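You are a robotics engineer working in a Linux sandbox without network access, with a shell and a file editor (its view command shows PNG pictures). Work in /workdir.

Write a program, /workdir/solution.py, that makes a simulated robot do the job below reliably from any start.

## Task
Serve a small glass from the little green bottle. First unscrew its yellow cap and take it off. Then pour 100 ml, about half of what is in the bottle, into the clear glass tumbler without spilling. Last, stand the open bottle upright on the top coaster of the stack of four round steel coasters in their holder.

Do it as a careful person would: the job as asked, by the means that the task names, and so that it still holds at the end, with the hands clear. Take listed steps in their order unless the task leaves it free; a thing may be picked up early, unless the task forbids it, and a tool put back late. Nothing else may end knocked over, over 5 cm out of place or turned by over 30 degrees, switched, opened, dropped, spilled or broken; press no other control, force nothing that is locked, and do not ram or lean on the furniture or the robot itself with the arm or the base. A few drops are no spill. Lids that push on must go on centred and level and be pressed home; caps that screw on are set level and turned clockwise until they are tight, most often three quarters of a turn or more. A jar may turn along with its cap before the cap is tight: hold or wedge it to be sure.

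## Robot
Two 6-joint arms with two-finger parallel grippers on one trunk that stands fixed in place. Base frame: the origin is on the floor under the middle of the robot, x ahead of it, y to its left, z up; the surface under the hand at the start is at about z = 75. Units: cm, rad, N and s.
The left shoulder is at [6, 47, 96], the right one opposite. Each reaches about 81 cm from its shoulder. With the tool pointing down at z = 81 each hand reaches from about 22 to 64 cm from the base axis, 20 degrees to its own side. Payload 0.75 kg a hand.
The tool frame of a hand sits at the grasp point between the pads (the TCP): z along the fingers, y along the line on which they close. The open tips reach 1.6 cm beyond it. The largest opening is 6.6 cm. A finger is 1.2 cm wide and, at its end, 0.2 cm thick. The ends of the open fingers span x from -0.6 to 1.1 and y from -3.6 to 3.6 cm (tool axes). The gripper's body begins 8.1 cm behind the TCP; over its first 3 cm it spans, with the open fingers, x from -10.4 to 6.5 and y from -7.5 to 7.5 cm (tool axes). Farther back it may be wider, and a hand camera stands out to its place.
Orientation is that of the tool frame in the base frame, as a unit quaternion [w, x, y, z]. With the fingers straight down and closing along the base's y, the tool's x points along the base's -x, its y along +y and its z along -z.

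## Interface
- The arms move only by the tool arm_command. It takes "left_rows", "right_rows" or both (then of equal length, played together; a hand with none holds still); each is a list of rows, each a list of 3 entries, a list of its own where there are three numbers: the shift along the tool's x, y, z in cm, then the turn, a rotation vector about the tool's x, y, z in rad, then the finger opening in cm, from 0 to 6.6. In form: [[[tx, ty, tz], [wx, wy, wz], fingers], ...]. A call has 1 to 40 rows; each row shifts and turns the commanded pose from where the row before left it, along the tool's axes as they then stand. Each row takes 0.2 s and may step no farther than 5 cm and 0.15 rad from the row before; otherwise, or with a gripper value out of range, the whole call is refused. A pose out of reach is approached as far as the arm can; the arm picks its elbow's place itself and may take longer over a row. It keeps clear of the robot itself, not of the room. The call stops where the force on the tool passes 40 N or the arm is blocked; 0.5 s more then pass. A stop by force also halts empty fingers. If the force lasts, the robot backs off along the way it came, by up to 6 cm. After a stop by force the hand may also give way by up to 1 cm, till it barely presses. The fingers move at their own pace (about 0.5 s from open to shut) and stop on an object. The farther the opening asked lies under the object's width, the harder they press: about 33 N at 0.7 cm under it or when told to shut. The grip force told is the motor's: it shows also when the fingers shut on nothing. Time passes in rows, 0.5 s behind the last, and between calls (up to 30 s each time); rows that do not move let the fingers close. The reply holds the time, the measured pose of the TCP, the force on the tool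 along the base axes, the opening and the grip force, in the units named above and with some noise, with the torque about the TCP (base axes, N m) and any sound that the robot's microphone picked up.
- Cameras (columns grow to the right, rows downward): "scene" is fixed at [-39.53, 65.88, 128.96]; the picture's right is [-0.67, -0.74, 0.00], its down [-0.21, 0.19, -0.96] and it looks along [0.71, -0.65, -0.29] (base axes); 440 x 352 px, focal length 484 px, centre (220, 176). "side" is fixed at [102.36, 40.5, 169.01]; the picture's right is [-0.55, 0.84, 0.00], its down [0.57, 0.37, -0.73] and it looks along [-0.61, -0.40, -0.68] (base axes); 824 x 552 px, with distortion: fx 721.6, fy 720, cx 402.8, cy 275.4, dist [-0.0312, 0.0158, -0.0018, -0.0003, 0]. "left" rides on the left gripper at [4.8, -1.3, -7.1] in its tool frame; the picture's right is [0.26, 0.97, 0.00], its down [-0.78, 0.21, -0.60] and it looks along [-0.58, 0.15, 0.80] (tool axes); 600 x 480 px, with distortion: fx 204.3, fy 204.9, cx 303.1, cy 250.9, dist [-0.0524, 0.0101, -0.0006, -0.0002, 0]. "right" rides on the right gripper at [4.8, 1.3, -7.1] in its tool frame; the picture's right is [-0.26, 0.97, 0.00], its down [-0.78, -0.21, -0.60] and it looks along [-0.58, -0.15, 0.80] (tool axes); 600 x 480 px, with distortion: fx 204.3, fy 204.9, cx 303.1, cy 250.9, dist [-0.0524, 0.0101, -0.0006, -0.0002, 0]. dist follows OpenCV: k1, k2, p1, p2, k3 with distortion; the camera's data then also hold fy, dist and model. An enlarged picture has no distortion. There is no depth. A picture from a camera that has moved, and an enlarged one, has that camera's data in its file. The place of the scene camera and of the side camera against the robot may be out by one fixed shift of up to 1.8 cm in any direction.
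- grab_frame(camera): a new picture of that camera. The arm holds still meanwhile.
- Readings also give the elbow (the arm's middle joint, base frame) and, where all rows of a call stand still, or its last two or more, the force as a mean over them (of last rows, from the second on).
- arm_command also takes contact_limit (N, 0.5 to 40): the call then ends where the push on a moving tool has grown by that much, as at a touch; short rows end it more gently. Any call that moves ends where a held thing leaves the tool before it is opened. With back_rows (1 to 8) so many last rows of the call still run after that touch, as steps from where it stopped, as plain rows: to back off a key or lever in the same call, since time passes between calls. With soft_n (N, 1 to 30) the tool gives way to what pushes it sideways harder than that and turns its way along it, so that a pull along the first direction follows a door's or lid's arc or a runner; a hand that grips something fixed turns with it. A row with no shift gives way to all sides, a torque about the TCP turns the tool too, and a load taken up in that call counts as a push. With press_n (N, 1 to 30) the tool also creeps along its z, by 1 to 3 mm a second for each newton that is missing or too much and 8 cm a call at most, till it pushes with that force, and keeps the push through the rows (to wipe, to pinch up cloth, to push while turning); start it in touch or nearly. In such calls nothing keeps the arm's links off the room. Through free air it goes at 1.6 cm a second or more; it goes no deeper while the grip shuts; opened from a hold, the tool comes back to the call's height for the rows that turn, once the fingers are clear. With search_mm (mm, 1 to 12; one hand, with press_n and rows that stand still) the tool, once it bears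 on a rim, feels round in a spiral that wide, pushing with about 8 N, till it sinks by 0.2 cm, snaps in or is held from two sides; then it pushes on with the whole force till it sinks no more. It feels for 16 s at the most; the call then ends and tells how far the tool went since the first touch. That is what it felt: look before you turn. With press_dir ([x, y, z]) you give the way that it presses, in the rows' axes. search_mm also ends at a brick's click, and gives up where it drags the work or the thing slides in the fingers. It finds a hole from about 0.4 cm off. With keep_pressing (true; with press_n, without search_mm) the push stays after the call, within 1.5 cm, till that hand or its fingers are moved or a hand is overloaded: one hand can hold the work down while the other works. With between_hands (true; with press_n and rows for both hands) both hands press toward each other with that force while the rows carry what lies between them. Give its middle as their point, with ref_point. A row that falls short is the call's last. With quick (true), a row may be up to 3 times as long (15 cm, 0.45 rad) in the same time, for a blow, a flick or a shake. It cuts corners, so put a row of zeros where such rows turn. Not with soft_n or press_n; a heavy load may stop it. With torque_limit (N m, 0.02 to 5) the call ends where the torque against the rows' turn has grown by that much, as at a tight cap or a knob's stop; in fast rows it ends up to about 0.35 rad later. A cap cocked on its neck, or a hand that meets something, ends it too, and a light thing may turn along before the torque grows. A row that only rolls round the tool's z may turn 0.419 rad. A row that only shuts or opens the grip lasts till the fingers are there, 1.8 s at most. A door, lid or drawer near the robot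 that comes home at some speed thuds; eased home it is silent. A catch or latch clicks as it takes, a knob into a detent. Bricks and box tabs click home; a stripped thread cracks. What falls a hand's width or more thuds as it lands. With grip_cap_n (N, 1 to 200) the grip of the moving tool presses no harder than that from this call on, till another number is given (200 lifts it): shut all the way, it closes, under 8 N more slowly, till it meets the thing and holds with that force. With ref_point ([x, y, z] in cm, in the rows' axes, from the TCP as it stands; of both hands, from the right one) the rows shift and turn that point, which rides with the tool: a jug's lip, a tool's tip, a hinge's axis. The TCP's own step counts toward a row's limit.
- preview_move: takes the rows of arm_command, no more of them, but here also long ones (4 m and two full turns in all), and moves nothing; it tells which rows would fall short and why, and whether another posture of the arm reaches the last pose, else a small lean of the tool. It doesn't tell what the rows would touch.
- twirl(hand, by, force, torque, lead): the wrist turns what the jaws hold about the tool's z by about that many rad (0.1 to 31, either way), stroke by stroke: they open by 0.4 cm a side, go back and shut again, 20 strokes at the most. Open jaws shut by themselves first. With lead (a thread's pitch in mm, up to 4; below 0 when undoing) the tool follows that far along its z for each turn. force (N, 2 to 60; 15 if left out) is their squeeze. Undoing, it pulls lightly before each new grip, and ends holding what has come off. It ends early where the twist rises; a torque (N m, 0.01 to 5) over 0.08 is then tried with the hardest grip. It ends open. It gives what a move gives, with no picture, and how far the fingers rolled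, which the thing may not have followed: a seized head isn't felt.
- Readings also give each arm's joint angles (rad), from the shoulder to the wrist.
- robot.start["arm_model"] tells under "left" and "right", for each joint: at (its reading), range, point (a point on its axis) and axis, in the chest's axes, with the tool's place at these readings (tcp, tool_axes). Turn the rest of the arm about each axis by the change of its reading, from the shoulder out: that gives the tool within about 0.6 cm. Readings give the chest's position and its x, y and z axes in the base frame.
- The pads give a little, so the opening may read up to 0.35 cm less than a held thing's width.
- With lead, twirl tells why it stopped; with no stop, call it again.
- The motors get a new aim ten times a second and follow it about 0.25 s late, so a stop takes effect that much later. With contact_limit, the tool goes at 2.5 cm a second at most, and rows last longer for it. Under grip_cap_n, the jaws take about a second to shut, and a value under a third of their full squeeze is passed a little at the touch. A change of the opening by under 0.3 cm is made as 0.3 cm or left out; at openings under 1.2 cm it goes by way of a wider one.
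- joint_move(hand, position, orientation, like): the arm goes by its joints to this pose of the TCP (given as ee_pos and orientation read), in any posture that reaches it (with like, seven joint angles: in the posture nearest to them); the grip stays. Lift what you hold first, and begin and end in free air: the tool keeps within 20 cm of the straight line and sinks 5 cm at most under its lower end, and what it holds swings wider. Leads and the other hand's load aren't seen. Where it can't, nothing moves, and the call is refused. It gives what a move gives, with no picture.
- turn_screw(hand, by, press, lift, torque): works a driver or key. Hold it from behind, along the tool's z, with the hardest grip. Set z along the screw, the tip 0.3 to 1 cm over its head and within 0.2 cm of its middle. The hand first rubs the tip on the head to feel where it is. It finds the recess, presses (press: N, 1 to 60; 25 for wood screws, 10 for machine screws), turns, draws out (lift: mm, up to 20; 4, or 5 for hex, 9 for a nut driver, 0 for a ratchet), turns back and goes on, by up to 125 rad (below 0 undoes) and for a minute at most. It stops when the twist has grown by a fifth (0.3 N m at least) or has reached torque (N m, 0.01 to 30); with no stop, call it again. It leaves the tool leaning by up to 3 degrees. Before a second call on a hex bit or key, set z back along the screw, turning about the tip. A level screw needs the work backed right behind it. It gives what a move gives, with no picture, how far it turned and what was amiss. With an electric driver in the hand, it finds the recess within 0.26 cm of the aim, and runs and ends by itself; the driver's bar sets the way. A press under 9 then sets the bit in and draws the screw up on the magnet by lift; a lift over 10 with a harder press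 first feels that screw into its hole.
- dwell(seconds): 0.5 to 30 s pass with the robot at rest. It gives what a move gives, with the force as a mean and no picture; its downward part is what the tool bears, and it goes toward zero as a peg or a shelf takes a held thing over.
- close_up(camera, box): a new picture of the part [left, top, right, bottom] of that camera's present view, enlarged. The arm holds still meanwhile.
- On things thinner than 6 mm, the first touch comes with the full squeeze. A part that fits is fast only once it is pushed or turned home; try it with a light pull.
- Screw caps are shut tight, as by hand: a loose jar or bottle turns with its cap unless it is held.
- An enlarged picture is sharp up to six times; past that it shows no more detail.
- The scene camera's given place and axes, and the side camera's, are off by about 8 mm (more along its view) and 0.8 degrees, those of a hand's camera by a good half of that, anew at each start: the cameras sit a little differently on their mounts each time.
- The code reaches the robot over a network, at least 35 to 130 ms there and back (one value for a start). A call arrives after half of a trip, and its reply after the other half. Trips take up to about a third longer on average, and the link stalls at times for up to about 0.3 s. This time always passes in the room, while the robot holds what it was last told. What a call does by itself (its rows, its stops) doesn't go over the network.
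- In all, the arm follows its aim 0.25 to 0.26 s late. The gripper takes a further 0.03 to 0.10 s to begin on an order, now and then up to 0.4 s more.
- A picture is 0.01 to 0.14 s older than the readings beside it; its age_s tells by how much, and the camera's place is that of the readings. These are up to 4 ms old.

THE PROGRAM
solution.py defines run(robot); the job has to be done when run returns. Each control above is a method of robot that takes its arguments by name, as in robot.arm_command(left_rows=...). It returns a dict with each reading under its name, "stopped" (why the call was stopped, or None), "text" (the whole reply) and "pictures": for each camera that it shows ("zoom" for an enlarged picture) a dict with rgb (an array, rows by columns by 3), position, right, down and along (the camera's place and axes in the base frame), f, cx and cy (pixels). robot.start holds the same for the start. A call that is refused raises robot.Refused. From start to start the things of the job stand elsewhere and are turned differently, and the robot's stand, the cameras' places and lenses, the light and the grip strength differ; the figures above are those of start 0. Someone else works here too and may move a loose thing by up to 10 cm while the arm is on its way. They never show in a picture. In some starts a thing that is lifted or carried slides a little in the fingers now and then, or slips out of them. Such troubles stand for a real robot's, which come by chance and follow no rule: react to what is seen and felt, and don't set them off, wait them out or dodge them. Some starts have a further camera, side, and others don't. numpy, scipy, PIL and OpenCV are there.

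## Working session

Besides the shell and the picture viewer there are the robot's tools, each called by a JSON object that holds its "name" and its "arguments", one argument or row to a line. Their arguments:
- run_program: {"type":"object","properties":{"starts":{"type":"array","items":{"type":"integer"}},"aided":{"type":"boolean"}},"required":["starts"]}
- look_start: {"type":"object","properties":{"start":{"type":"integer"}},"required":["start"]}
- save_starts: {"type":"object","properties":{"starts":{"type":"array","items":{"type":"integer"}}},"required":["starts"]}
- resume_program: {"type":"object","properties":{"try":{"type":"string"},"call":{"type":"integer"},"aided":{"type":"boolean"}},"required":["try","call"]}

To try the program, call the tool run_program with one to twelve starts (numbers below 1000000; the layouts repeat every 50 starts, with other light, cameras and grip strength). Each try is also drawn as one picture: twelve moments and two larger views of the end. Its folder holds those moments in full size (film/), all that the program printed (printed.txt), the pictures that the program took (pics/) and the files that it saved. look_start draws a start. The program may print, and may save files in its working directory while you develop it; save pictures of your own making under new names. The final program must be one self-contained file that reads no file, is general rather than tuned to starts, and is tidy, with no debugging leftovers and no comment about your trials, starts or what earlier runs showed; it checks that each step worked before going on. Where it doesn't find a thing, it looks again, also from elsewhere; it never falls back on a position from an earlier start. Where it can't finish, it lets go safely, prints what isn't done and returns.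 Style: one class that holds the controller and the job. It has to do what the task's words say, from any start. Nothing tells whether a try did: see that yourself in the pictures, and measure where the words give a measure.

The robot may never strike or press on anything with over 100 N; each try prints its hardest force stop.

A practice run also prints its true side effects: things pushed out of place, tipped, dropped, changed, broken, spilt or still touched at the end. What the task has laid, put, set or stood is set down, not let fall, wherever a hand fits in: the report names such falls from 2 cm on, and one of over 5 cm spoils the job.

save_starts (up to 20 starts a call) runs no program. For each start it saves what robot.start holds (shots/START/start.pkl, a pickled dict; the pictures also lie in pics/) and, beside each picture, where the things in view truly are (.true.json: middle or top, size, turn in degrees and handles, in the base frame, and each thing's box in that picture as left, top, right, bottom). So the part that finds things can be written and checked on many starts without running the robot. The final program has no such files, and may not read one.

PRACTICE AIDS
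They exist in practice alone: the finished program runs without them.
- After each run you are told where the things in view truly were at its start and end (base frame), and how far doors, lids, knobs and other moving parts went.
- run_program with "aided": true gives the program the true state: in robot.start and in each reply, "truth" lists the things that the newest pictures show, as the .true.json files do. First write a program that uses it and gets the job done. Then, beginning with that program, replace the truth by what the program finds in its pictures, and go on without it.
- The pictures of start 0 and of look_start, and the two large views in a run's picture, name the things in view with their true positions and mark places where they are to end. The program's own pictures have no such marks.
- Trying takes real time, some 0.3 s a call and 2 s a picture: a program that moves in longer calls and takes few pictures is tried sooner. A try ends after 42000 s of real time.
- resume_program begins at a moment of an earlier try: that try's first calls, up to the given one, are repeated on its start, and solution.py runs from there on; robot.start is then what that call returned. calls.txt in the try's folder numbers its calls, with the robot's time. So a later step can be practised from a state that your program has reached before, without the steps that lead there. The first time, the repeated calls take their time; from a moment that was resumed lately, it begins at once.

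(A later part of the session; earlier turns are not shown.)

```bash
cd /workdir && cat src/00_head.py src/10_vision.py
```

```text
"""Uncaps the green bottle, pours 100 ml into the tumbler and stands the bottle on the coasters.

One hand, the holder, grips the bottle from the side. The other, the helper, unscrews the cap and
then serves as the eye. The hands' true angles are several degrees from their readings, so every
fine move rests on shapes fitted to the hand cameras' pictures. Units: cm, rad, s, ml.
"""
from itertools import groupby, product
from types import SimpleNamespace as Record

import cv2
import numpy as np
from scipy.spatial.transform import Rotation

deg = np.radians
UP = np.array([0.0, 0.0, 1.0])
TABLE_Z = 75.0
WORK_AREA = ((20.0, 74.0), (-27.0, 33.0))
WORK_MIDDLE = np.append(np.mean(WORK_AREA, axis=1), TABLE_Z + 5)
SERVING_ML, SHORTFALL_ML = 100.0, 7.0
ATTEMPTS = 8

SIDE = {"left": 1, "right": -1}
OTHER = {"left": "right", "right": "left"}
JOINTS = [0, 1, 3, 4, 5, 6]
FRICTION = deg([0.12, 0.85, 0.4, 0.3, 0.3, 0.3])  # how far a moving joint trails its aim, 50 cm out
OPEN, BOTTLE_GRIP, CAP_GRIP = 6.6, 4.0, 2.8  # openings asked of the fingers
CARRYING = Record(height=5.5, pitch=deg(25))  # the grip at the bottle's middle, well below its taper
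STEADYING = Record(height=7.6, pitch=deg(12))  # the grip that leaves the helper room at the cap
LOOSE_HEIGHT = 7.0  # a carrying grip that has slid up to here is renewed
LIFTS = Record(table=1.8, cap=4.1, coasters=5.8, tumbler=12.0)  # of the bottle's foot, to pass over these
DRY_TILT, MOST_TILT = deg(45), deg(108)  # as the holder's roll
CAP_HEIGHT, CAP_ROLL = 15.3, 2.85  # of the helper on the cap
TOP_DOWN_REACH, POUR_REACH = 52.0, 70.0
LIFT_REACH = 65.5  # farther out, the shoulder can lower the bottle but not raise it
STAND_X, STAND_Z = 15.5, 83.3  # the front edge of the robot's own stand
CLUTTER_Y, CLUTTER_Z = 32.0, 88.0  # the left of the desk is kept clear of, up to this height
ELBOW_ROOM = {"bottle": 12, "tumbler": 12, "coasters": 10, "cap": 7}

# For the left hand; the right one's are mirrored.
LOOKOUTS = [(28, 19, 108), (45, 26, 109), (36, 15, 112), (48, 29, 102)]
# The helper's view of a thing: its elevation, and its azimuths counted from the holder's arm.
WATCH_FROM = {"tumbler": (25, [47, 57, 67, 37]), "coasters": (33, [78, 93, 63, 48])}
LEAST_QUALITY = 0.38

# In the tool frame: the outlines of the open fingers and of their cut-outs as the right camera sees
# them, and points on the outside of a hand.
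FINGER_EDGES = [[(-1.4, 3.57, -3.1), (-0.12, 3.26, 1.6), (0.91, 3.26, 1.6), (1.72, 4.24, -1.6)],
                [(-0.79, 3.66, -4.0), (0.41, 3.35, -0.4), (1.2, 3.64, -4.0)],
                [(-1.26, -3.41, -3.1), (-0.1, -3.32, 1.6), (0.9, -3.32, 1.6), (1.66, -4.38, -1.6)],
                [(-0.68, -3.54, -4.0), (0.39, -3.36, -0.4), (1.24, -3.48, -4.0)]]
HAND = np.array([(x, side * y, z) for side in (-1, 1) for x, y, z in [
    (0.4, 3.6, 1.6), (1.6, 4.5, -1), (2.3, 5.6, -4), (3, 5.6, -7), (3.5, 7.5, -8.1), (3.5, 7.5, -11),
    (3.5, 4, -10), (-3.5, 7.5, -8.1), (6.5, 2.5, -7), (6.5, 2.5, -10), (6.5, 0, -8.5),
    (-10.4, 2.2, -8.1), (-7, 2.2, -8.1), (3, 3, -15), (3, 3, -20)]])

# Shapes of revolution. profile: (height, radius, colour of the stretch above), circles: further
# edges as (height, radius, thickness).
BODY = [(0.0, 2.25, "green"), (0.25, 2.55, "green"), (0.7, 2.72, "green"), (1.45, 2.83, None),
        (8.45, 2.83, "green"), (9.1, 2.74, "green"), (10.0, 2.52, "green"), (11.0, 2.16, "green"),
        (11.8, 1.83, "clear"), (12.4, 1.7, "clear"), (12.9, 1.72, "clear"), (13.05, 2.02, "yellow")]
LABEL = [(1.45, 2.83, 0), (8.45, 2.83, 0)]
CAPPED = Record(profile=BODY + [(14.88, 2.02, "yellow"), (15.13, 1.8, "yellow")],
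                circles=LABEL, opaque=True)
UNCAPPED = Record(profile=BODY + [(13.45, 2.02, "clear"), (13.5, 1.75, None), (14.8, 1.72, None)],
                  circles=LABEL, opaque=True)
TUMBLER = Record(profile=[(0.0, 3.55, "clear"), (0.6, 3.58, None), (9.1, 3.96, "clear")],
                 circles=[(9.07, 3.84, 0.11), (1.2, 3.3, 0)], opaque=False)
FILLED = Record(profile=TUMBLER.profile, circles=TUMBLER.circles[:1], opaque=False)  # juice hides its floor
COASTERS = Record(profile=[(0.0, 4.55, None), (0.3, 4.55, "clear"), (0.31, 4.04, None), (3.1, 4.04, "clear")],
                  circles=[(3.1, 4.04, 0), (3.1, 3.44, 0)], opaque=True)
CAP = Record(profile=[(0.0, 2.05, "yellow"), (1.5, 2.05, "yellow")])
GLASS_FLOOR, GLASS_RIM = 1.2, 9.1
GLASS_RADII = (3.25, 3.65)  # inside, at the floor and at the rim
COLOUR_STEP = {"green": (0.0, 1.0, 0.5), "yellow": (0.2, 0.3, 0.9), None: (0.0, 0.0, 0.0)}


def unit(v):
    v = np.asarray(v, float)
    return v / np.maximum(np.linalg.norm(v, axis=-1, keepdims=True), 1e-9)


def at_height(point, z):
    return np.array([point[0], point[1], z], float)


def mirrored(hand, point):
    return np.multiply(point, [1.0, SIDE[hand], 1.0])


def heading(v):
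    return np.arctan2(v[1], v[0])


def along(yaw):
    return np.array([np.cos(yaw), np.sin(yaw), 0.0])


def angle(a, b):
    return np.arccos(np.clip(unit(a) @ unit(b), -1, 1))


def rot(vector):
    return Rotation.from_rotvec(np.asarray(vector, float)).as_matrix()


def rotvec(matrix):
    return Rotation.from_matrix(matrix).as_rotvec()


def turn_onto(a, b):
    """The least rotation that takes direction a to direction b."""
    return rot(unit(np.cross(a, b)) * angle(a, b))


def ring(axis, radius):
    """Points of a circle round an axis through the origin."""
    return radius * np.array([along(turn) for turn in np.linspace(0, 2 * np.pi, 13)]) @ turn_onto(UP, axis).T


def distance(a, b):
    """Distance over the table, heights aside."""
    return np.linalg.norm(np.subtract(a, b)[..., :2], axis=-1)


def tool_frame(yaw, pitch, roll=0.0):
    """Tool axes with the fingers pointing along yaw and pitched down; unrolled, the camera is underneath."""
    z = along(yaw) * np.cos(pitch) - UP * np.sin(pitch)
    y = along(yaw + np.pi / 2)
    return np.column_stack([np.cross(y, z), y, z]) @ rot(UP * roll)


def gripping(foot, grip, yaw, back=0.0):
    """The pose of a hand that is so far short of a grip on the bottle with its foot here."""
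    axes = tool_frame(yaw, grip.pitch)
    return foot + grip.height * UP - back * axes[:, 2], axes


def facing(look, turn=0.0):
    """Tool axes that put a direction in the free part of the camera's view, under the fingers."""
    return tool_frame(heading(look) + turn, deg(4) - np.arcsin(unit(look)[2]))


def project(pic, points):
    """Pixels of base-frame points in a picture."""
    d = np.asarray(points, float) - pic["position"]
    depth = np.maximum(d @ pic["along"], 0.5)
    x, y = d @ pic["right"] / depth, d @ pic["down"] / depth
    if "dist" in pic:
        k1, k2, p1, p2, k3 = pic["dist"]
        r = np.minimum(x * x + y * y, 5.0)
        gain = 1 + k1 * r + k2 * r ** 2 + k3 * r ** 3
        x, y = (x * gain + 2 * p1 * x * y + p2 * (r + 2 * x * x),
                y * gain + 2 * p2 * x * y + p1 * (r + 2 * y * y))
    return np.stack([pic["cx"] - 0.5 + pic["f"] * x, pic["cy"] - 0.5 + pic.get("fy", pic["f"]) * y], -1)


def in_picture(pic, pixels, margin=2):
    height, width = pic["rgb"].shape[:2]
    return ((pixels > margin) & (pixels < np.array([width, height]) - 1 - margin)).all(-1)


def colours(pic):
    """Per pixel: brightness, green over red and green over blue, as logarithms."""
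    if "colours" not in pic:
        r, g, b = cv2.split(np.log(cv2.GaussianBlur(pic["rgb"].astype(np.float32), (0, 0), 0.8) + 10))
        pic["colours"] = cv2.merge([(r + g + b) * 0.25, g - r, g - b])
    return pic["colours"]


def sample(image, pixels):
    pixels = pixels.astype(np.float32)
    return cv2.remap(image, pixels[..., 0], pixels[..., 1], cv2.INTER_LINEAR, borderMode=cv2.BORDER_REPLICATE)


def outline(shape, foot, axis, eye, spacing=0.3):
    """Points of the shape's visible edges, their outward normals and the colour step expected."""
    heights, radii = np.array([row[:2] for row in shape.profile]).T
    eye_z = (eye - foot) @ axis
    towards = eye - foot - eye_z * axis
    eye_r = np.linalg.norm(towards)
    basis = np.array([unit(towards), np.cross(axis, unit(towards)), axis])
    slopes = np.r_[-np.pi / 2, np.arctan2(-np.diff(radii), np.diff(heights)), np.pi / 2]
    parts = []

    def add(z, r, t, lean, colour, shift=0.0):
        z, r, t, lean = np.broadcast_arrays(z, r, t, lean)
        normal = np.c_[np.cos(t) * np.cos(lean), np.sin(t) * np.cos(lean), np.sin(lean)]
        point = np.c_[r * np.cos(t), r * np.sin(t), z] + shift * normal
        parts.append(np.c_[point, normal, np.tile(COLOUR_STEP[colour], (len(t), 1))])

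    def circle(z, r):
        t = np.linspace(-np.pi, np.pi, int(2 * np.pi * r / spacing), endpoint=False)
        return t, np.arctan((r - eye_r * np.cos(t)) / (eye_z - z + 1e-9))

    for k, (z, r, colour) in enumerate(shape.profile):
        if colour == "clear":
            continue
        t, lean = circle(z, r)
        on_corner = (lean > slopes[k]) & (lean < slopes[k + 1])
        add(z, r, t[on_corner], lean[on_corner], colour)
        if k + 1 < len(heights):
            steps = max(1, round((heights[k + 1] - z) / spacing))
            zs = z + (np.arange(steps) + 0.5) / steps * (heights[k + 1] - z)
            rs = np.interp(zs, heights, radii)
            cosine = (rs + np.tan(slopes[k + 1]) * (zs - eye_z)) / eye_r
            seen = np.abs(cosine) < 1
            for side in (-1, 1):
                add(zs[seen], rs[seen], side * np.arccos(cosine[seen]), slopes[k + 1], colour)
    for z, r, thickness in shape.circles:
        t, lean = circle(z, r)
        for shift in {-thickness, thickness}:
            add(z, r, t, lean, None, shift)
    edges = np.vstack(parts)
    if shape.opaque:
        way = unit(np.array([eye_r, 0, eye_z]) - edges[:, :3])
        ray = edges[:, None, :3] + way[:, None] * np.linspace(0.3, 14, 50)[:, None]
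        inside = np.hypot(ray[..., 0], ray[..., 1]) < np.interp(ray[..., 2], heights, radii, 0, 0) - 0.03
        edges, way = edges[~inside.any(1)], way[~inside.any(1)]
        if eye_z > 2.5 * eye_r:  # seen from above, many edges lie over one another: they count once
            cells = np.round(way * (eye_z - heights[-1] / 2) / (1.3 * spacing))
            edges = edges[np.unique(cells, axis=0, return_index=True)[1]]
    return foot + edges[:, :3] @ basis, edges[:, 3:6] @ basis, edges[:, 6:]


def edge_candidates(pic, points, normals, steps, reach):
    """For each point the clearest edges along its normal: offsets (cm) and strengths (0 to 1)."""
    pixels = project(pic, points)
    shifts = [project(pic, points + 0.05 * v) - pixels for v in (normals, np.cross(normals, unit(points - pic["position"])))]
    tangent = unit(shifts[1])
    across = (shifts[0] - tangent * (shifts[0] * tangent).sum(1, keepdims=True)) / 0.05
    per_cm = np.linalg.norm(across, axis=1)
    span = int(np.clip(reach * np.median(per_cm), 4, 70))
    line = pixels[:, None] + np.arange(-span, span + 1)[:, None] * unit(across)[:, None]
    values = np.mean([sample(colours(pic), line + k * tangent[:, None]) for k in (-4, -2, 0, 2, 4)], 0)
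    step = values[:, :-2] - values[:, 2:]
    coloured = steps.any(1)[:, None]
    strength = np.linalg.norm(step, axis=2) * np.where(coloured, 0.35, 1.0)
    strength += np.maximum(0, (step * steps[:, None]).sum(2))
    before, middle, after = strength[:, :-2], strength[:, 1:-1], strength[:, 2:]
    peak = (middle > before) & (middle >= after) & in_picture(pic, line[:, 2:-2])
    place = np.arange(2 - span, span - 1) + (after - before) / (2 * np.maximum(2 * middle - before - after, 1e-6))
    best = np.argsort(-middle * peak, axis=1)[:, :6]
    height = np.take_along_axis(middle * peak, best, 1) ** 2
    offsets = np.clip(np.take_along_axis(place, best, 1), -span, span) / per_cm[:, None]
    return offsets, height / (height + 0.1 ** 2), per_cm


def best_match(jacobian, offsets, strengths, coarse, fine, starts):
    """The parameters (unit normal a priori) that lay most points on edges, and the points' merits."""
    count = jacobian.shape[1]
    x = np.random.default_rng(0).normal(size=(starts, count))
    x[0] = 0
    widths = np.repeat(np.geomspace(coarse, fine, 7), 2)
    for width in widths:
        miss = offsets - (x @ jacobian.T)[..., None]
        merit = strengths * np.exp(-0.5 * (miss / width) ** 2)
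        weight = merit / (merit.sum(2, keepdims=True) + 0.4) / (3 * width) ** 2
        system = (jacobian.T * weight.sum(2)[:, None]) @ jacobian + np.eye(count)
        x += np.linalg.solve(system, ((weight * miss).sum(2) @ jacobian - x)[..., None])[..., 0]
    merit = (strengths * np.exp(-0.5 * ((offsets - (x @ jacobian.T)[..., None]) / fine) ** 2)).max(2)
    winner = np.argmax(merit.sum(1) - 0.5 * (x ** 2).sum(1))
    return x[winner], merit[winner]


def fit_shape(pic, shape, foot, axis, slack=0.7, lean=deg(5)):
    """Fits a shape's foot and axis to a picture, starting within about slack and lean of them."""
    half = shape.profile[-1][0] / 2
    middle, quality = foot + half * axis, 0.0
    for scale, starts in ((1.0, 80), (0.5, 30), (0.25, 1)):
        points, normals, steps = outline(shape, middle - half * axis, axis, pic["position"])
        seen = in_picture(pic, project(pic, points))
        if seen.mean() < 0.5:
            return Record(foot=foot, axis=axis, quality=0.0)
        points, normals, steps = points[seen], normals[seen], steps[seen]
        view = middle - pic["position"]
        deep = max(0.05 * np.linalg.norm(view), slack)
        shifts = scale * (slack * np.eye(3) + (deep - slack) * np.outer(unit(view), unit(view)))
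        turns = scale * lean * turn_onto(UP, axis)[:, :2]
        jacobian = np.c_[normals @ shifts, np.cross(points - middle, normals) @ turns]
        offsets, strengths, per_cm = edge_candidates(pic, points, normals, steps, scale * 2.5 * slack)
        fine = max(0.04, 0.8 / np.median(per_cm))
        x, merit = best_match(jacobian, offsets, strengths, max(fine, 0.4 * scale * slack), fine, starts)
        middle, axis = middle + shifts @ x[:3], rot(turns @ x[3:]) @ axis
        quality = merit.mean() * min(1.0, seen.mean() / 0.8)
    return Record(foot=middle - half * axis, axis=axis, quality=quality)


def likely_places(pic, shape, near=None, axis=UP, count=3):
    """Feet, on the table as a somewhat tilted camera sees it, where edges run like the shape's outline."""
    if "grain" not in pic:
        gx, gy = (cv2.Sobel(colours(pic), cv2.CV_32F, *order) / 4 for order in ((1, 0), (0, 1)))
        energy = (gx * gx + gy * gy).sum(2)
        grain = cv2.merge([(gx * gx - gy * gy).sum(2), (2 * gx * gy).sum(2)]) / (energy + 0.05 ** 2)[..., None]
        pic["grain"] = cv2.GaussianBlur(grain, (0, 0), pic["f"] / 160)
    area = WORK_AREA if near is None else [(v - 4, v + 4.1) for v in near[:2]]
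    found = []
    for x, y in product(np.arange(*area[0], 4), np.arange(*area[1], 4)):
        foot = np.array([x, y, TABLE_Z if near is None else near[2]])
        view = foot + axis * shape.profile[-1][0] / 2 - pic["position"]
        if not in_picture(pic, project(pic, pic["position"] + view), -0.1 * pic["f"]):
            continue
        points, normals, _ = outline(shape, foot, axis, pic["position"], 0.7)
        tangents = np.cross(normals, unit(points - pic["position"]))
        run = project(pic, points + 0.05 * tangents) - project(pic, points)
        turn = 2 * np.arctan2(run[:, 0], -run[:, 1])
        step, side = 0.01 * np.linalg.norm(view), unit(np.cross(view, UP))
        shifts = np.array(list(product(np.arange(-2.4, 2.5, step), step * np.arange(-12, 13))))
        shifts = shifts @ [side, np.cross(side, unit(view))]
        pixels = project(pic, points + shifts[:, None])
        agreement = (sample(pic["grain"], pixels) * np.c_[np.cos(turn), np.sin(turn)]).sum(2)
        score = (agreement * in_picture(pic, pixels)).mean(1)
        found.append((score.max(), foot + shifts[score.argmax()]))
    places = []
    for score, foot in sorted(found, key=lambda entry: -entry[0]):
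        if all(angle(foot - pic["position"], other - pic["position"]) > 0.05 for _, other in places):
            places.append((score, foot))
    return places[:count]


def find_shape(pics, shape, near=None, axis=UP):
    """The good fits of a shape in these pictures, the best first."""
    guesses = [(score, foot, pic) for pic in pics for score, foot in likely_places(pic, shape, near, axis)]
    guesses.sort(key=lambda guess: -guess[0])
    fits = [fit_shape(pic, shape, foot, axis, 0.8) for _, foot, pic in guesses[:8]]

    def good(fit):
        glass_where_expected = not shape.opaque and near is not None and distance(fit.foot, near) < 4.5
        return fit.quality > LEAST_QUALITY * (0.8 if glass_where_expected else 1)

    return sorted(filter(good, fits), key=lambda fit: -fit.quality)


def juice_volume(pic, glass):
    """Millilitres in the fitted tumbler, from the height up to which juice hides its far wall."""
    side = unit(np.cross(glass.axis, glass.foot - pic["position"]))
    turns = np.linspace(-1.0, 1.0, 31)
    outward = np.outer(np.cos(turns), np.cross(side, glass.axis)) + np.outer(np.sin(turns), side)
    heights = np.arange(GLASS_FLOOR, GLASS_RIM, 0.02)
    radii = np.interp(heights, (GLASS_FLOOR, GLASS_RIM), GLASS_RADII)
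    wall = glass.foot + np.outer(heights, glass.axis) + outward[:, None] * radii[:, None]
    _, over_red, over_blue = cv2.split(sample(colours(pic), project(pic, wall)))
    juice = (over_red + over_blue > 0.45) & (over_red < 0.15)
    levels = np.sort(np.cumsum(juice - 0.5, axis=1).argmax(1))
    level = int(levels[12:-4].mean())  # reflections and the bottle in front can only make a level too low
    return 0.02 * np.pi * (radii[:level] ** 2).sum()


def fit_mount(pic, position, axes):
    """The camera's shift on its mount (tool axes) that lays the open fingers' edges on the picture's."""
    points, tangents = [], []
    side = np.sign((pic["position"] - position) @ axes[:, 1])
    for edge in FINGER_EDGES:
        corners = position + np.multiply(edge, [1, side, 1]) @ axes.T
        for a, b in zip(corners, corners[1:]):
            stretch = np.linspace(a, b, int(3 * np.linalg.norm(b - a)) + 7)[1:-1]
            points += list(stretch)
            tangents += [b - a] * len(stretch)
    points, shift = np.array(points), np.zeros(3)
    spread = np.eye(3) + np.outer(axes.T @ pic["along"], axes.T @ pic["along"])
    for slack, starts in ((0.45, 300), (0.1, 1)):
        moved = dict(pic, position=pic["position"] + axes @ shift)
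        normals = unit(np.cross(tangents, points - moved["position"]))
        offsets, strengths, _ = edge_candidates(moved, points, normals, 0 * points, 3.5 * slack)
        x, merit = best_match(-slack * normals @ axes @ spread, offsets, strengths, 0.5 * slack, 0.04, starts)
        shift += slack * spread @ x
    return shift, merit.mean()
```

```bash
cd /workdir && cat src/15_arm.py src/20_core.py
```

```text
def arm_geometry(start, hand):
    """Shoulder, link lengths and limits; joints count as yaw, lift, elbow, twist, bend and roll."""
    model = start["arm_model"][hand]
    points, axes = np.array(model["point"]), np.array(model["axis"])
    links = np.diff([points[1], points[3], points[5], model["tcp"]], axis=0)
    signs = np.sign([axes[0] @ UP, 1, 1, axes[4] @ links[1], 1, axes[6] @ links[2]])
    crook = angle(links[0], UP) * np.sign(links[0] @ links[1]) - model["at"][1]
    zero = np.array([0, crook, -crook, 0, 0, 0])
    limits = np.array(model["range"])[JOINTS] + zero[:, None]
    limits[2, 0] = 0.55  # with a straighter elbow, friction alone reads as an overload
    return Record(shoulder=points[1] + start["chest position"], lengths=np.linalg.norm(links, axis=1),
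                  signs=signs, zero=zero, low=limits[:, 0], high=limits[:, 1], inward=-deg(40) * SIDE[hand])


def forward(arm, q):
    """Position and axes of the tool at these joint angles."""
    upper = rot(UP * q[0]) @ rot([0, q[1], 0])
    fore = upper @ rot([0, q[2], 0])
    axes = fore @ rot(UP * q[3]) @ rot([0, q[4], 0]) @ rot(UP * q[5])
    return arm.shoulder + arm.lengths @ np.array([upper[:, 2], fore[:, 2], axes[:, 2]]), axes


def inverse(arm, position, axes, twist=0.0):
    """Joint angles for a pose, or as far toward it as the arm stretches, with the forearm near this twist."""
    upper, fore, hand = arm.lengths
    wrist = position - hand * axes[:, 2] - arm.shoulder
    elbow = np.arccos(np.clip((wrist @ wrist - upper ** 2 - fore ** 2) / (2 * upper * fore), -1, np.cos(arm.low[2])))
    lift = angle(wrist, UP) - np.arctan2(fore * np.sin(elbow), upper + fore * np.cos(elbow))
    rest = (rot(UP * heading(wrist)) @ rot([0, lift + elbow, 0]) @ rot(UP * twist)).T @ axes
    x, y, z = rest[:, 2]
    turn = np.arctan(x * y / (x * x + 1e-5))
    bend = np.arctan2(x * np.cos(turn) + y * np.sin(turn), z)
    roll = heading(((rot(UP * turn) @ rot([0, bend, 0])).T @ rest)[:, 0])
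    return np.array([heading(wrist), lift, elbow, twist + turn, bend, roll])


def glide(arm, waypoints, pace):
    """Joint angles, row by row, that lead through the waypoints and start and end gently."""
    way = waypoints[:1]
    for before, q in zip(waypoints, waypoints[1:]):
        if before[4] * q[4] < 0:  # untwisted, the wrist passes through straight without flipping over
            straight = before + (q - before) * before[4] / (before[4] - q[4])
            way.append(np.r_[straight[:3], 0, 0, straight[3] + straight[5]])
        way.append(q)
    steps = np.linalg.norm(np.diff([forward(arm, q)[0] for q in way], axis=0), axis=1)
    effort = np.r_[0, np.cumsum(np.maximum(steps, 25 * np.abs(np.diff(way, axis=0)).max(1)) + 1e-6)]
    share = np.linspace(0, 1, int(1.25 * effort[-1] / pace) + 2)[1:]
    share -= 0.5 * np.sin(2 * np.pi * share) / (2 * np.pi)
    return np.column_stack([np.interp(share * effort[-1], effort, column) for column in np.transpose(way)])


def in_range(arm, q, margin=0.03):
    return bool(np.all((q > arm.low + margin) & (q < arm.high - margin)))


class Job:
    """The controller of both arms and their cameras, and the steps of the job."""

    def __init__(self, robot):
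        self.robot = robot
        self.reading = robot.start
        self.arms = {hand: arm_geometry(robot.start, hand) for hand in SIDE}
        for hand, arm in self.arms.items():
            arm.aim, arm.slack, arm.opening, arm.side_on = self.joints(hand), np.zeros(6), OPEN, False
            arm.lens, arm.mount, arm.mount_merit, arm.seen_up = None, np.zeros(3), 0.0, UP
        self.shapes = {"bottle": CAPPED, "coasters": COASTERS, "tumbler": TUMBLER, "cap": CAP}
        self.places = {}
        self.holder, self.helper = "left", "right"
        # While the bottle is held: its axis in the holder's tool frame, as read and as the holder sees it.
        self.held_axis, self.seen_axis = None, None
        self.grip_height, self.lifted = CARRYING.height, False
        self.floor = TABLE_Z  # the table's height in the holder's readings
        self.served, self.placed = 0.0, False

    # ---- Readings and moves

    def call(self, name, **arguments):
        reply = getattr(self.robot, name)(**arguments)
        if "left_ee_pos" in reply:
            self.reading = reply
        return reply

    def pose(self, hand):
        w, x, y, z = self.reading[hand + "_orientation"]
        return np.array(self.reading[hand + "_ee_pos"], float), Rotation.from_quat([x, y, z, w]).as_matrix()

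    def position(self, hand):
        return self.pose(hand)[0]

    def joints(self, hand):
        arm = self.arms[hand]
        return np.array(self.reading[hand + "_joint angles"])[JOINTS] * arm.signs + arm.zero

    def width(self, hand):
        return self.reading[hand + "_gripper_width"]

    def bearing(self, hand, position):
        """The yaw that keeps a hand at this position in the plane of its arm."""
        return heading(position - self.arms[hand].shoulder)

    def span(self, hand, position):
        return distance(position, self.arms[hand].shoulder)

    def radial(self, hand, position, pitch, roll=0.0):
        return position, tool_frame(self.bearing(hand, position), pitch, roll)

    def reachable(self, hand, position, axes, twist=0.0):
        return in_range(self.arms[hand], inverse(self.arms[hand], position, axes, twist))

    def send(self, hand, aims):
        """Commands a run of joint aims as rows; tells whether they all ran."""
        arm, rows, ends = self.arms[hand], [], []
        position, axes = forward(arm, arm.aim)
        for before, aim in zip([arm.aim] + aims, aims):
            goal, goal_axes = forward(arm, aim)
            parts = int(max(np.linalg.norm(goal - position) / 4.5, np.linalg.norm(rotvec(axes.T @ goal_axes)) / 0.14)) + 1
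            for q in np.linspace(before, aim, parts + 1)[1:]:
                goal, goal_axes = forward(arm, q)
                rows.append([(axes.T @ (goal - position)).tolist(), rotvec(axes.T @ goal_axes).tolist(), arm.opening])
                ends.append(q)
                position, axes = goal, goal_axes
        for first in range(0, len(rows), 40):
            reply = self.call("arm_command", **{hand + "_rows": rows[first:first + 40]})
            arm.aim = ends[:first + 40][-1]
            astray = np.abs(self.joints(hand) - arm.aim).max() > 1
            if reply["stopped"] or "short" in reply["text"] or astray:
                arm.aim, arm.slack = self.joints(hand), np.zeros(6)
                return False
        return True

    def follow(self, hand, way):
        """Leads the readings through joint angles: each aim runs ahead by the joint's friction and sag."""
        arm, aims = self.arms[hand], []
        here = self.joints(hand)
        sag = arm.aim - here - arm.slack
        for q in way:
            friction = FRICTION * [1, self.span(hand, forward(arm, q)[0]) / 50, 1, 1, 1, 1]
            arm.slack = np.clip(arm.slack + 4 * (q - here), -friction, friction)
            aims.append(q + arm.slack + sag)
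            here = q
        return self.send(hand, aims)

    def go(self, hand, *poses, pace=2.5):
        """Moves smoothly through the poses at about pace cm a row."""
        arm = self.arms[hand]
        way = [self.joints(hand)]
        for pose in poses:
            way.append(inverse(arm, *pose, np.clip(way[-1][3], -1, 1) if arm.side_on else arm.inward))
        if not all(in_range(arm, q, -0.01) for q in way[1:]):
            raise RuntimeError(f"the {hand} hand cannot reach {np.round(poses[-1][0])}")
        for _ in range(5):
            way = glide(arm, way, pace)
            arrived = self.follow(hand, way)
            self.check_hold()
            if arrived:
                return
            way = [self.joints(hand), *way[np.argmin(np.linalg.norm(way - self.joints(hand), axis=1)):]]
        raise RuntimeError(f"the {hand} arm is blocked")

    def settle(self, hand, position, axes, within=0.25, pace=1.5):
        for _ in range(4):
            self.go(hand, (position, axes), pace=pace)
            now, now_axes = self.pose(hand)
            if max(np.linalg.norm(now - position), 12 * np.linalg.norm(rotvec(now_axes.T @ axes))) < within:
                return

    def shift(self, hand, by, pace=1.5):
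        position, axes = self.pose(hand)
        self.go(hand, (position + by / 2, axes), (position + by, axes), pace=pace)

    def fingers(self, hand, opening, rows=3):
        self.arms[hand].opening = opening
        for _ in range(3):
            if self.send(hand, [self.arms[hand].aim] * rows):
                return

    def lower(self, hand, depth, give):
        """Lowers the hand until it has stood still for give cm of its aim's way down, then stops pressing."""
        arm, (start, axes) = self.arms[hand], self.pose(hand)
        lost, resting = 0.0, arm.aim
        while lost < give:
            height = self.position(hand)[2]
            if height < start[2] - depth:
                raise RuntimeError("there is nothing underneath to set it on")
            self.follow(hand, [inverse(arm, at_height(start, height - 0.6), axes)])
            sunk = height - self.position(hand)[2]
            lost, resting = (lost + 0.6 - sunk, resting) if sunk < 0.3 else (0.0, arm.aim)
        self.send(hand, [(arm.aim + 3 * resting) / 4])

    def check_hold(self):
        if self.held_axis is not None and self.width(self.holder) < 4.5:
            self.held_axis = None
            raise RuntimeError("the bottle has slipped out of the fingers")
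        if self.width(self.helper) < CAP_GRIP + 0.3:
            self.fingers(self.helper, 5.6)
            raise RuntimeError("the cap has slipped out of the fingers")

    # ---- Seeing

    def picture(self, hand, box=None):
        reply = self.call("close_up", camera=hand, box=box) if box else self.call("grab_frame", camera=hand)
        pic = {key: np.asarray(value) for key, value in reply["pictures"]["zoom" if box else hand].items()}
        arm, (position, axes) = self.arms[hand], self.pose(hand)
        if not box:
            arm.lens = dict(pic, position=axes.T @ (pic["position"] - position),
                            **{key: axes.T @ pic[key] for key in ("right", "down", "along")})
            if self.width(hand) > OPEN - 0.15:
                shift, merit = fit_mount(pic, position, axes)
                if merit > arm.mount_merit:
                    arm.mount, arm.mount_merit = shift, merit
        return dict(pic, position=pic["position"] + axes @ arm.mount)

    def close_up(self, hand, centre, radius):
        """An enlarged picture of a ball in the room, or as much of it as is in view."""
        lens, (position, axes) = self.arms[hand].lens, self.pose(hand)
        centre = axes.T @ (centre - position) - self.arms[hand].mount
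        size = np.array(lens["rgb"].shape[1::-1])
        pixels = np.clip(project(lens, centre + ring(centre - lens["position"], radius)), 0, size)
        half = size * np.clip((np.ptp(pixels, axis=0) / size).max(), 1 / 6, 1) / 2
        middle = np.clip((pixels.min(0) + pixels.max(0)) / 2, half, size - half)
        return self.picture(hand, [int(v) for v in np.r_[middle - half, middle + half]])
```

```bash
cd /workdir && sed -n 1,270p src/30_job.py
```

```text
    def standing(self, hand, name, pics, near=None, up=UP):
        """The fits of a thing that stand upright on the table, each with its place once it is levelled."""
        position = self.position(hand)
        fits = find_shape(pics, self.shapes[name], near, up)
        for fit in fits:
            fit.place = position + turn_onto(fit.axis, UP) @ (fit.foot - position)
        return [fit for fit in fits if abs(fit.place[2] - TABLE_Z) < 3 and angle(fit.axis, UP) < deg(15)]

    def sight(self, hand, name):
        """Looks closely at where a thing stood, also as the hand last saw things lean; gives its fit, or None."""
        arm, position, half = self.arms[hand], self.position(hand), self.shapes[name].profile[-1][0] / 2
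        fits = []
        for up in (UP, arm.seen_up):
            foot = position + turn_onto(UP, up) @ (self.places[name] - position)
            fits += self.standing(hand, name, [self.close_up(hand, foot + half * up, half + 7)], foot, up)
        fit = max(fits, key=lambda fit: fit.quality, default=None)
        if fit:
            self.places[name], arm.seen_up = at_height(fit.place, TABLE_Z), fit.axis
        return fit

    def expect(self, hand, name):
        fit = self.sight(hand, name)
        if fit is None:
            raise RuntimeError(f"the {hand} hand does not see the {name} where expected")
        return fit

    def look_out(self, hand, lookout=LOOKOUTS[0]):
        position, self.arms[hand].side_on = mirrored(hand, lookout), False
        self.go(hand, (position, facing(WORK_MIDDLE - position)), pace=3.5)

    def survey(self):
        """Looks from one lookout after another until two of them agree on a clear sighting of each thing."""
        seen = {name: [] for name in ["tumbler", "coasters"] + ["bottle"] * (self.held_axis is None)}
        for lookout, hand in product(LOOKOUTS, [hand for hand in SIDE if self.arms[hand].opening > 5]):
            self.look_out(hand, lookout)
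            self.picture(hand)
            pics = [self.close_up(hand, WORK_MIDDLE + (x, y, 0), 17) for x, y in product((-10, 10), (-11, 11))]
            for name in list(seen):
                fits = self.standing(hand, name, pics)
                clear = 0.87 * max((fit.quality for fit in fits + seen[name]), default=0)
                pairs = [(one, other) for one, other in product(fits, seen[name])
                         if distance(one.place, other.place) < 4.5 and max(one.quality, other.quality) > clear]
                seen[name] += fits
                if pairs:
                    one, other = max(pairs, key=lambda pair: pair[0].quality + pair[1].quality)
                    self.places[name] = at_height((one.place + other.place) / 2, TABLE_Z)
                    del seen[name]
            if not seen:
                return
        if set(seen) - set(self.places):
            raise RuntimeError("cannot find the " + " or the ".join(seen))

    def watch(self, name):
        """Brings the helper's camera to a place from which it sees a thing well; gives the thing's fit."""
        hand, (elevation, azimuths) = self.helper, WATCH_FROM[name]
        self.arms[hand].opening, known = OPEN, self.places[name]
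        for azimuth in 2 * azimuths:
            target = self.places[name]
            yaw = self.bearing(self.holder, target) + SIDE[hand] * deg(azimuth)
            back = along(yaw) * np.cos(deg(elevation)) + UP * np.sin(deg(elevation))
            axes = facing(-back, -SIDE[hand] * deg(13))
            position = target + 7 * UP + 31 * back - axes @ self.arms[hand].lens["position"]
            if all(self.reachable(hand, position + rise * UP, axes, self.arms[hand].inward) for rise in (0, 6)):
                self.go(hand, (position + 6 * UP, axes), (position, axes), pace=3.5)
                fit = self.sight(hand, name)
                if fit and distance(target, fit.place) < 3.5:
                    if distance(known, fit.place) < 5.5:  # the two arms' readings differ by up to this much
                        self.places[name] = at_height((known + fit.place) / 2, TABLE_Z)
                    return fit
        raise RuntimeError(f"the {hand} hand does not see the {name} where expected")

    def compare(self, name, thing):
        """Fits the held bottle beside a thing and corrects the thing's place by it; gives the bottle's true axis."""
        position, axes = self.pose(self.holder)
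        level, axis = turn_onto(thing.axis, UP), axes @ self.held_axis
        middle = thing.foot + level.T @ (position - self.places[name])
        pic = self.close_up(self.helper, middle, 12)
        fits = []
        for lean in [np.zeros(3)] + [deg(7) * along(yaw) for yaw in deg([0, 90, 180, 270])]:
            guess = rot(lean) @ level.T @ axis
            fits += find_shape([pic], self.shapes["bottle"], middle - CARRYING.height * guess, guess)
            if any(fit.quality > 1.3 * LEAST_QUALITY for fit in fits):
                break
        if not fits:
            raise RuntimeError(f"the {self.helper} hand does not see the bottle")
        fit = max(fits, key=lambda fit: fit.quality)
        self.places[name] = position - level @ (fit.foot + CARRYING.height * fit.axis - thing.foot)
        return level @ fit.axis

    def study_grip(self):
        """Follows the bottle with the holder's own camera, should it have slid or tipped between the fingers."""
        (position, axes), pic = self.pose(self.holder), self.picture(self.holder)
        axis, before = axes @ self.seen_axis, self.grip_height
        fits = [fit_shape(pic, self.shapes["bottle"], position - height * axis, axis, 0.4, deg(4))
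                for height in before + 0.5 * np.arange(-3, 10)]
        fit = max(fits, key=lambda fit: fit.quality - 0.02 * abs((position - fit.foot) @ fit.axis - before))
        if fit.quality > LEAST_QUALITY:
            self.held_axis = turn_onto(self.seen_axis, axes.T @ fit.axis) @ self.held_axis
            self.seen_axis, self.grip_height = axes.T @ fit.axis, (position - fit.foot) @ fit.axis
        if before <= LOOSE_HEIGHT < self.grip_height:
            raise RuntimeError("the bottle has slid in the fingers")

    def refit(self, glass):
        """Fits the tumbler anew where the helper has just seen it."""
        pic = self.close_up(self.helper, glass.foot + 4 * glass.axis, 9)
        fit = fit_shape(pic, FILLED if self.served > 5 else TUMBLER, glass.foot, glass.axis, 0.3, deg(1.5))
        if fit.quality < max(0.6 * glass.quality, LEAST_QUALITY / 2):
            raise RuntimeError(f"the {self.helper} hand has lost sight of the tumbler")
        return fit

    # ---- Planning

    def clearance(self, poses, names=("tumbler", "coasters", "cap"), points=HAND, doubt=0.0):
        """The least gap from points that ride on a hand to the named things and the stand, up to 3 cm."""
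        points = np.vstack([position + points @ axes.T for position, axes in poses])
        x, y, z = points.T
        gaps = [3.0, *np.maximum(x - STAND_X, z - STAND_Z), *np.maximum(CLUTTER_Y - y, z - CLUTTER_Z)]
        for name in set(names) & set(self.places):
            heights, radii = np.array([row[:2] for row in self.shapes[name].profile]).T
            over = z - self.floor - heights[-1] - 0.5
            gaps += list(np.maximum(distance(points, self.places[name]) - radii.max() - doubt, over))
        return min(gaps)

    def side_grip(self, hand, place, run_up):
        """The merit and yaw of a hand's best way to hold the bottle at a place."""
        options = [(-np.inf, 0.0)]
        for turn in deg(np.arange(-40, 41, 5)):
            yaw = self.bearing(hand, place) + turn
            poses = [gripping(place, CARRYING, yaw, back) for back in np.linspace(0, run_up, 4)]
            poses += [gripping(place, STEADYING, yaw, back) for back in (0, 4) if self.shapes["bottle"] is CAPPED]
            if all(self.reachable(hand, *pose) for pose in poses):
                strain = max(0, self.span(hand, place - 19 * along(yaw)) + 19 - LIFT_REACH)
                options.append((self.clearance(poses) - 2 * abs(turn) - 0.5 * strain, yaw))
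        return max(options)

    def hands_for(self, name, reach):
        """The hands that have a thing within this reach, or else the nearer one."""
        spans = {hand: self.span(hand, self.places[name]) for hand in SIDE}
        return [hand for hand in SIDE if spans[hand] <= max(reach, min(spans.values()))]

    def free_spots(self, helper_reach, avoid=("tumbler", "coasters", "cap")):
        """Free places that both hands reach; first those nearest to the things that stand on the table."""
        centre = (self.places["tumbler"] + self.places["coasters"]) / 2
        spots = [at_height(centre + (x, y, 0), TABLE_Z) for x, y in product(np.arange(-27, 27, 1.5), repeat=2)]
        spots = [spot for spot in spots
                 if self.span(self.helper, spot) < helper_reach and self.span(self.holder, spot) < LIFT_REACH - 2
                 and all(distance(spot, self.places[name]) > ELBOW_ROOM[name] for name in set(avoid) & set(self.places))]
        if not spots:
            raise RuntimeError("there is no free place on the table")
        return sorted(spots, key=lambda spot: distance(spot, centre))

    def holding(self, position, yaw, tilt=0.0, lean=0.0):
        """The holder's pose that has the bottle upright, or tipped to the hand's outer side, or leaning back."""
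        roll = -heading(-self.held_axis) - SIDE[self.holder] * tilt
        return position, tool_frame(yaw, np.arcsin(-self.held_axis[2]) - lean, roll)

    def sparing(self, position, yaw, tilt=0.0, least_lean=0.0):
        """As holding; far out, it leans back so far that the shoulder need not raise the bottle."""
        hand = self.holder
        for lean in np.arange(least_lean, deg(30), deg(1)):
            pose = self.holding(position, yaw, tilt, lean)
            if self.span(hand, position) < LIFT_REACH or inverse(self.arms[hand], *pose)[1] > self.joints(hand)[1] - 0.005:
                break
        return pose

    def pouring(self, tilt, height=3.7):
        """The holder's pose beside the tumbler's rim, from which the bottle tips squarely across the arm."""
        hand, rim = self.holder, self.places["tumbler"] + GLASS_RIM * UP
        bearing, share = self.bearing(hand, rim), min(1.0, tilt / DRY_TILT)
        position = rim + height * UP - (13.0 - 3.4 * share) * along(bearing + SIDE[hand] * np.pi / 2)
        return self.sparing(position, bearing - SIDE[hand] * deg(23), tilt, share * deg(13))

    def route(self, goal, yaw):
        """Level stretches of poses to a goal, along the curve on which the bottle can stay lowest."""
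        hand, (position, axes) = self.holder, self.pose(self.holder)
        load = np.vstack([HAND] + [ring(self.held_axis, 2.8) - depth * self.held_axis for depth in (self.grip_height, 0)])
        levels = self.floor + self.grip_height + np.array(list(vars(LIFTS).values()))
        share = np.linspace(0, 1, 15)
        yaws = np.interp(share, (0, 1), (heading(axes[:, 2]), yaw))
        sideways = np.outer(np.sin(np.pi * share), unit(np.cross(goal - position, UP)))

        def best_level(point, yaw, least_span_ahead):
            heights = levels if least_span_ahead < LIFT_REACH - 3 else np.maximum(levels, goal[2])
            poses = [self.holding(at_height(point, z), yaw) for z in heights]
            gaps = [min(2.0, self.clearance([pose], points=load, doubt=1.0)) for pose in poses]
            return max(zip(heights, gaps), key=lambda level: level[1] - 0.2 * level[0])

        options = []
        for bow in (0, -4, 4, -8, 8):
            points = np.linspace(position, goal, len(share)) + bow * sideways
            spans = self.span(hand, points)
            heights, gaps = np.transpose(list(map(best_level, points, yaws, np.minimum.accumulate(spans[::-1])[::-1])))
            heights = np.r_[np.maximum(heights[1:], heights[:-1]), goal[2]]
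            heights = np.minimum(np.maximum.accumulate(heights), np.maximum.accumulate(heights[::-1])[::-1])[:-1]
            strain = max(LIFT_REACH, spans.max())
            options.append((heights.mean() - 2 * gaps.min() + 0.02 * abs(bow) + 2 * strain, points, heights))
        _, points, heights = min(options, key=lambda option: option[0])
        stretches = []
        for z, steps in groupby(range(len(heights)), key=heights.item):
            steps = list(steps)
            stretches.append([self.holding(at_height(points[k], z), yaws[k]) for k in steps + [steps[-1] + 1]])
        return stretches + [[self.holding(goal, yaw)]]

    # ---- Handling the bottle

    def take_bottle(self, hand):
        """Finds the standing bottle with a hand's own camera and grips it from the side."""
        self.holder, self.helper = hand, OTHER[hand]
        self.arms[hand].opening = OPEN
        place = self.places["bottle"]
        self.go(hand, self.radial(hand, place + 21 * UP - 12 * along(self.bearing(hand, place)), deg(45)), pace=3.5)
        self.expect(hand, "bottle")
        self.sight(hand, "tumbler")
        merit, yaw = self.side_grip(hand, self.places["bottle"], 9)
        if merit < -2:
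            raise RuntimeError("there is no room to grip the bottle")
        start, axes = gripping(self.places["bottle"], CARRYING, yaw, 9)
        above = start + 11 * UP
        self.arms[hand].side_on = True
        self.go(hand, self.radial(hand, above, deg(10)), (above, tool_frame(yaw, deg(10))), (start, axes))
        self.close_in(CARRYING, yaw, (5.5, 3.0, -0.3))

    def close_in(self, grip, yaw, stages):
        """Shuts the holder on the bottle, looking again before each stage of the way in."""
        hand = self.holder
        for back in stages:
            fit = self.expect(hand, "bottle")
            position, axes = gripping(fit.place, grip, yaw, back)
            if abs((position - self.position(hand)) @ axes[:, 1]) > back / 2 + 1.4:
                raise RuntimeError("the bottle is not in front of the fingers")
            self.settle(hand, position, turn_onto(UP, fit.axis) @ axes)
        self.fingers(hand, BOTTLE_GRIP, 4)
        if not 4.6 < self.width(hand) < 5.9:
            raise RuntimeError("the fingers have missed the bottle")
        position, axes = self.pose(hand)
        self.held_axis, self.seen_axis = axes.T @ UP, axes.T @ fit.axis
        self.floor, self.grip_height, self.lifted = fit.place[2], position[2] - fit.place[2], False
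        self.places["bottle"] = at_height(position, TABLE_Z)

    def regrip(self, grip):
        """Opens the holder round the standing bottle and takes it anew."""
        hand, (position, axes) = self.holder, self.pose(self.holder)
        yaw, self.held_axis = heading(axes[:, 2]), None
        self.fingers(hand, OPEN)
        self.go(hand, gripping(position - self.grip_height * UP, grip, yaw, 4), pace=1.5)
        self.close_in(grip, yaw, (2.5, -0.3))

    def pick_up(self, preferred):
        """Takes the bottle, if no hand has it, with a preferred hand if that can lift it and has room."""
        if self.held_axis is None:
            merits = {hand: self.side_grip(hand, self.places["bottle"], 9)[0] + 2 * (hand in preferred) + SIDE[hand] / 2
                      for hand in self.hands_for("bottle", LIFT_REACH)}
            self.take_bottle(max(merits, key=merits.get))

    def hold_with(self, hands):
        """Gets the bottle into one of these hands, passing it over by way of the table if need be."""
        self.pick_up(hands)
        if self.holder not in hands:
            self.look_out(self.helper)
            self.stand_at(max(self.free_spots(LIFT_REACH - 2)[:50], key=lambda spot: min(
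                self.side_grip(hand, spot, 9)[0] for hand in SIDE) - 0.15 * (abs(spot[1]) + distance(spot, WORK_MIDDLE))))
            self.let_go(self.holder)
            self.take_bottle(self.helper)

    def carry(self, place, lift, yaw):
        """Takes the upright bottle to a height over a place, looking at the grip after each stretch."""
        if not self.lifted and self.grip_height > CARRYING.height + 1:
            self.regrip(CARRYING)
        hand, (position, axes) = self.holder, self.pose(self.holder)
        excess = self.span(hand, position) - LIFT_REACH
```

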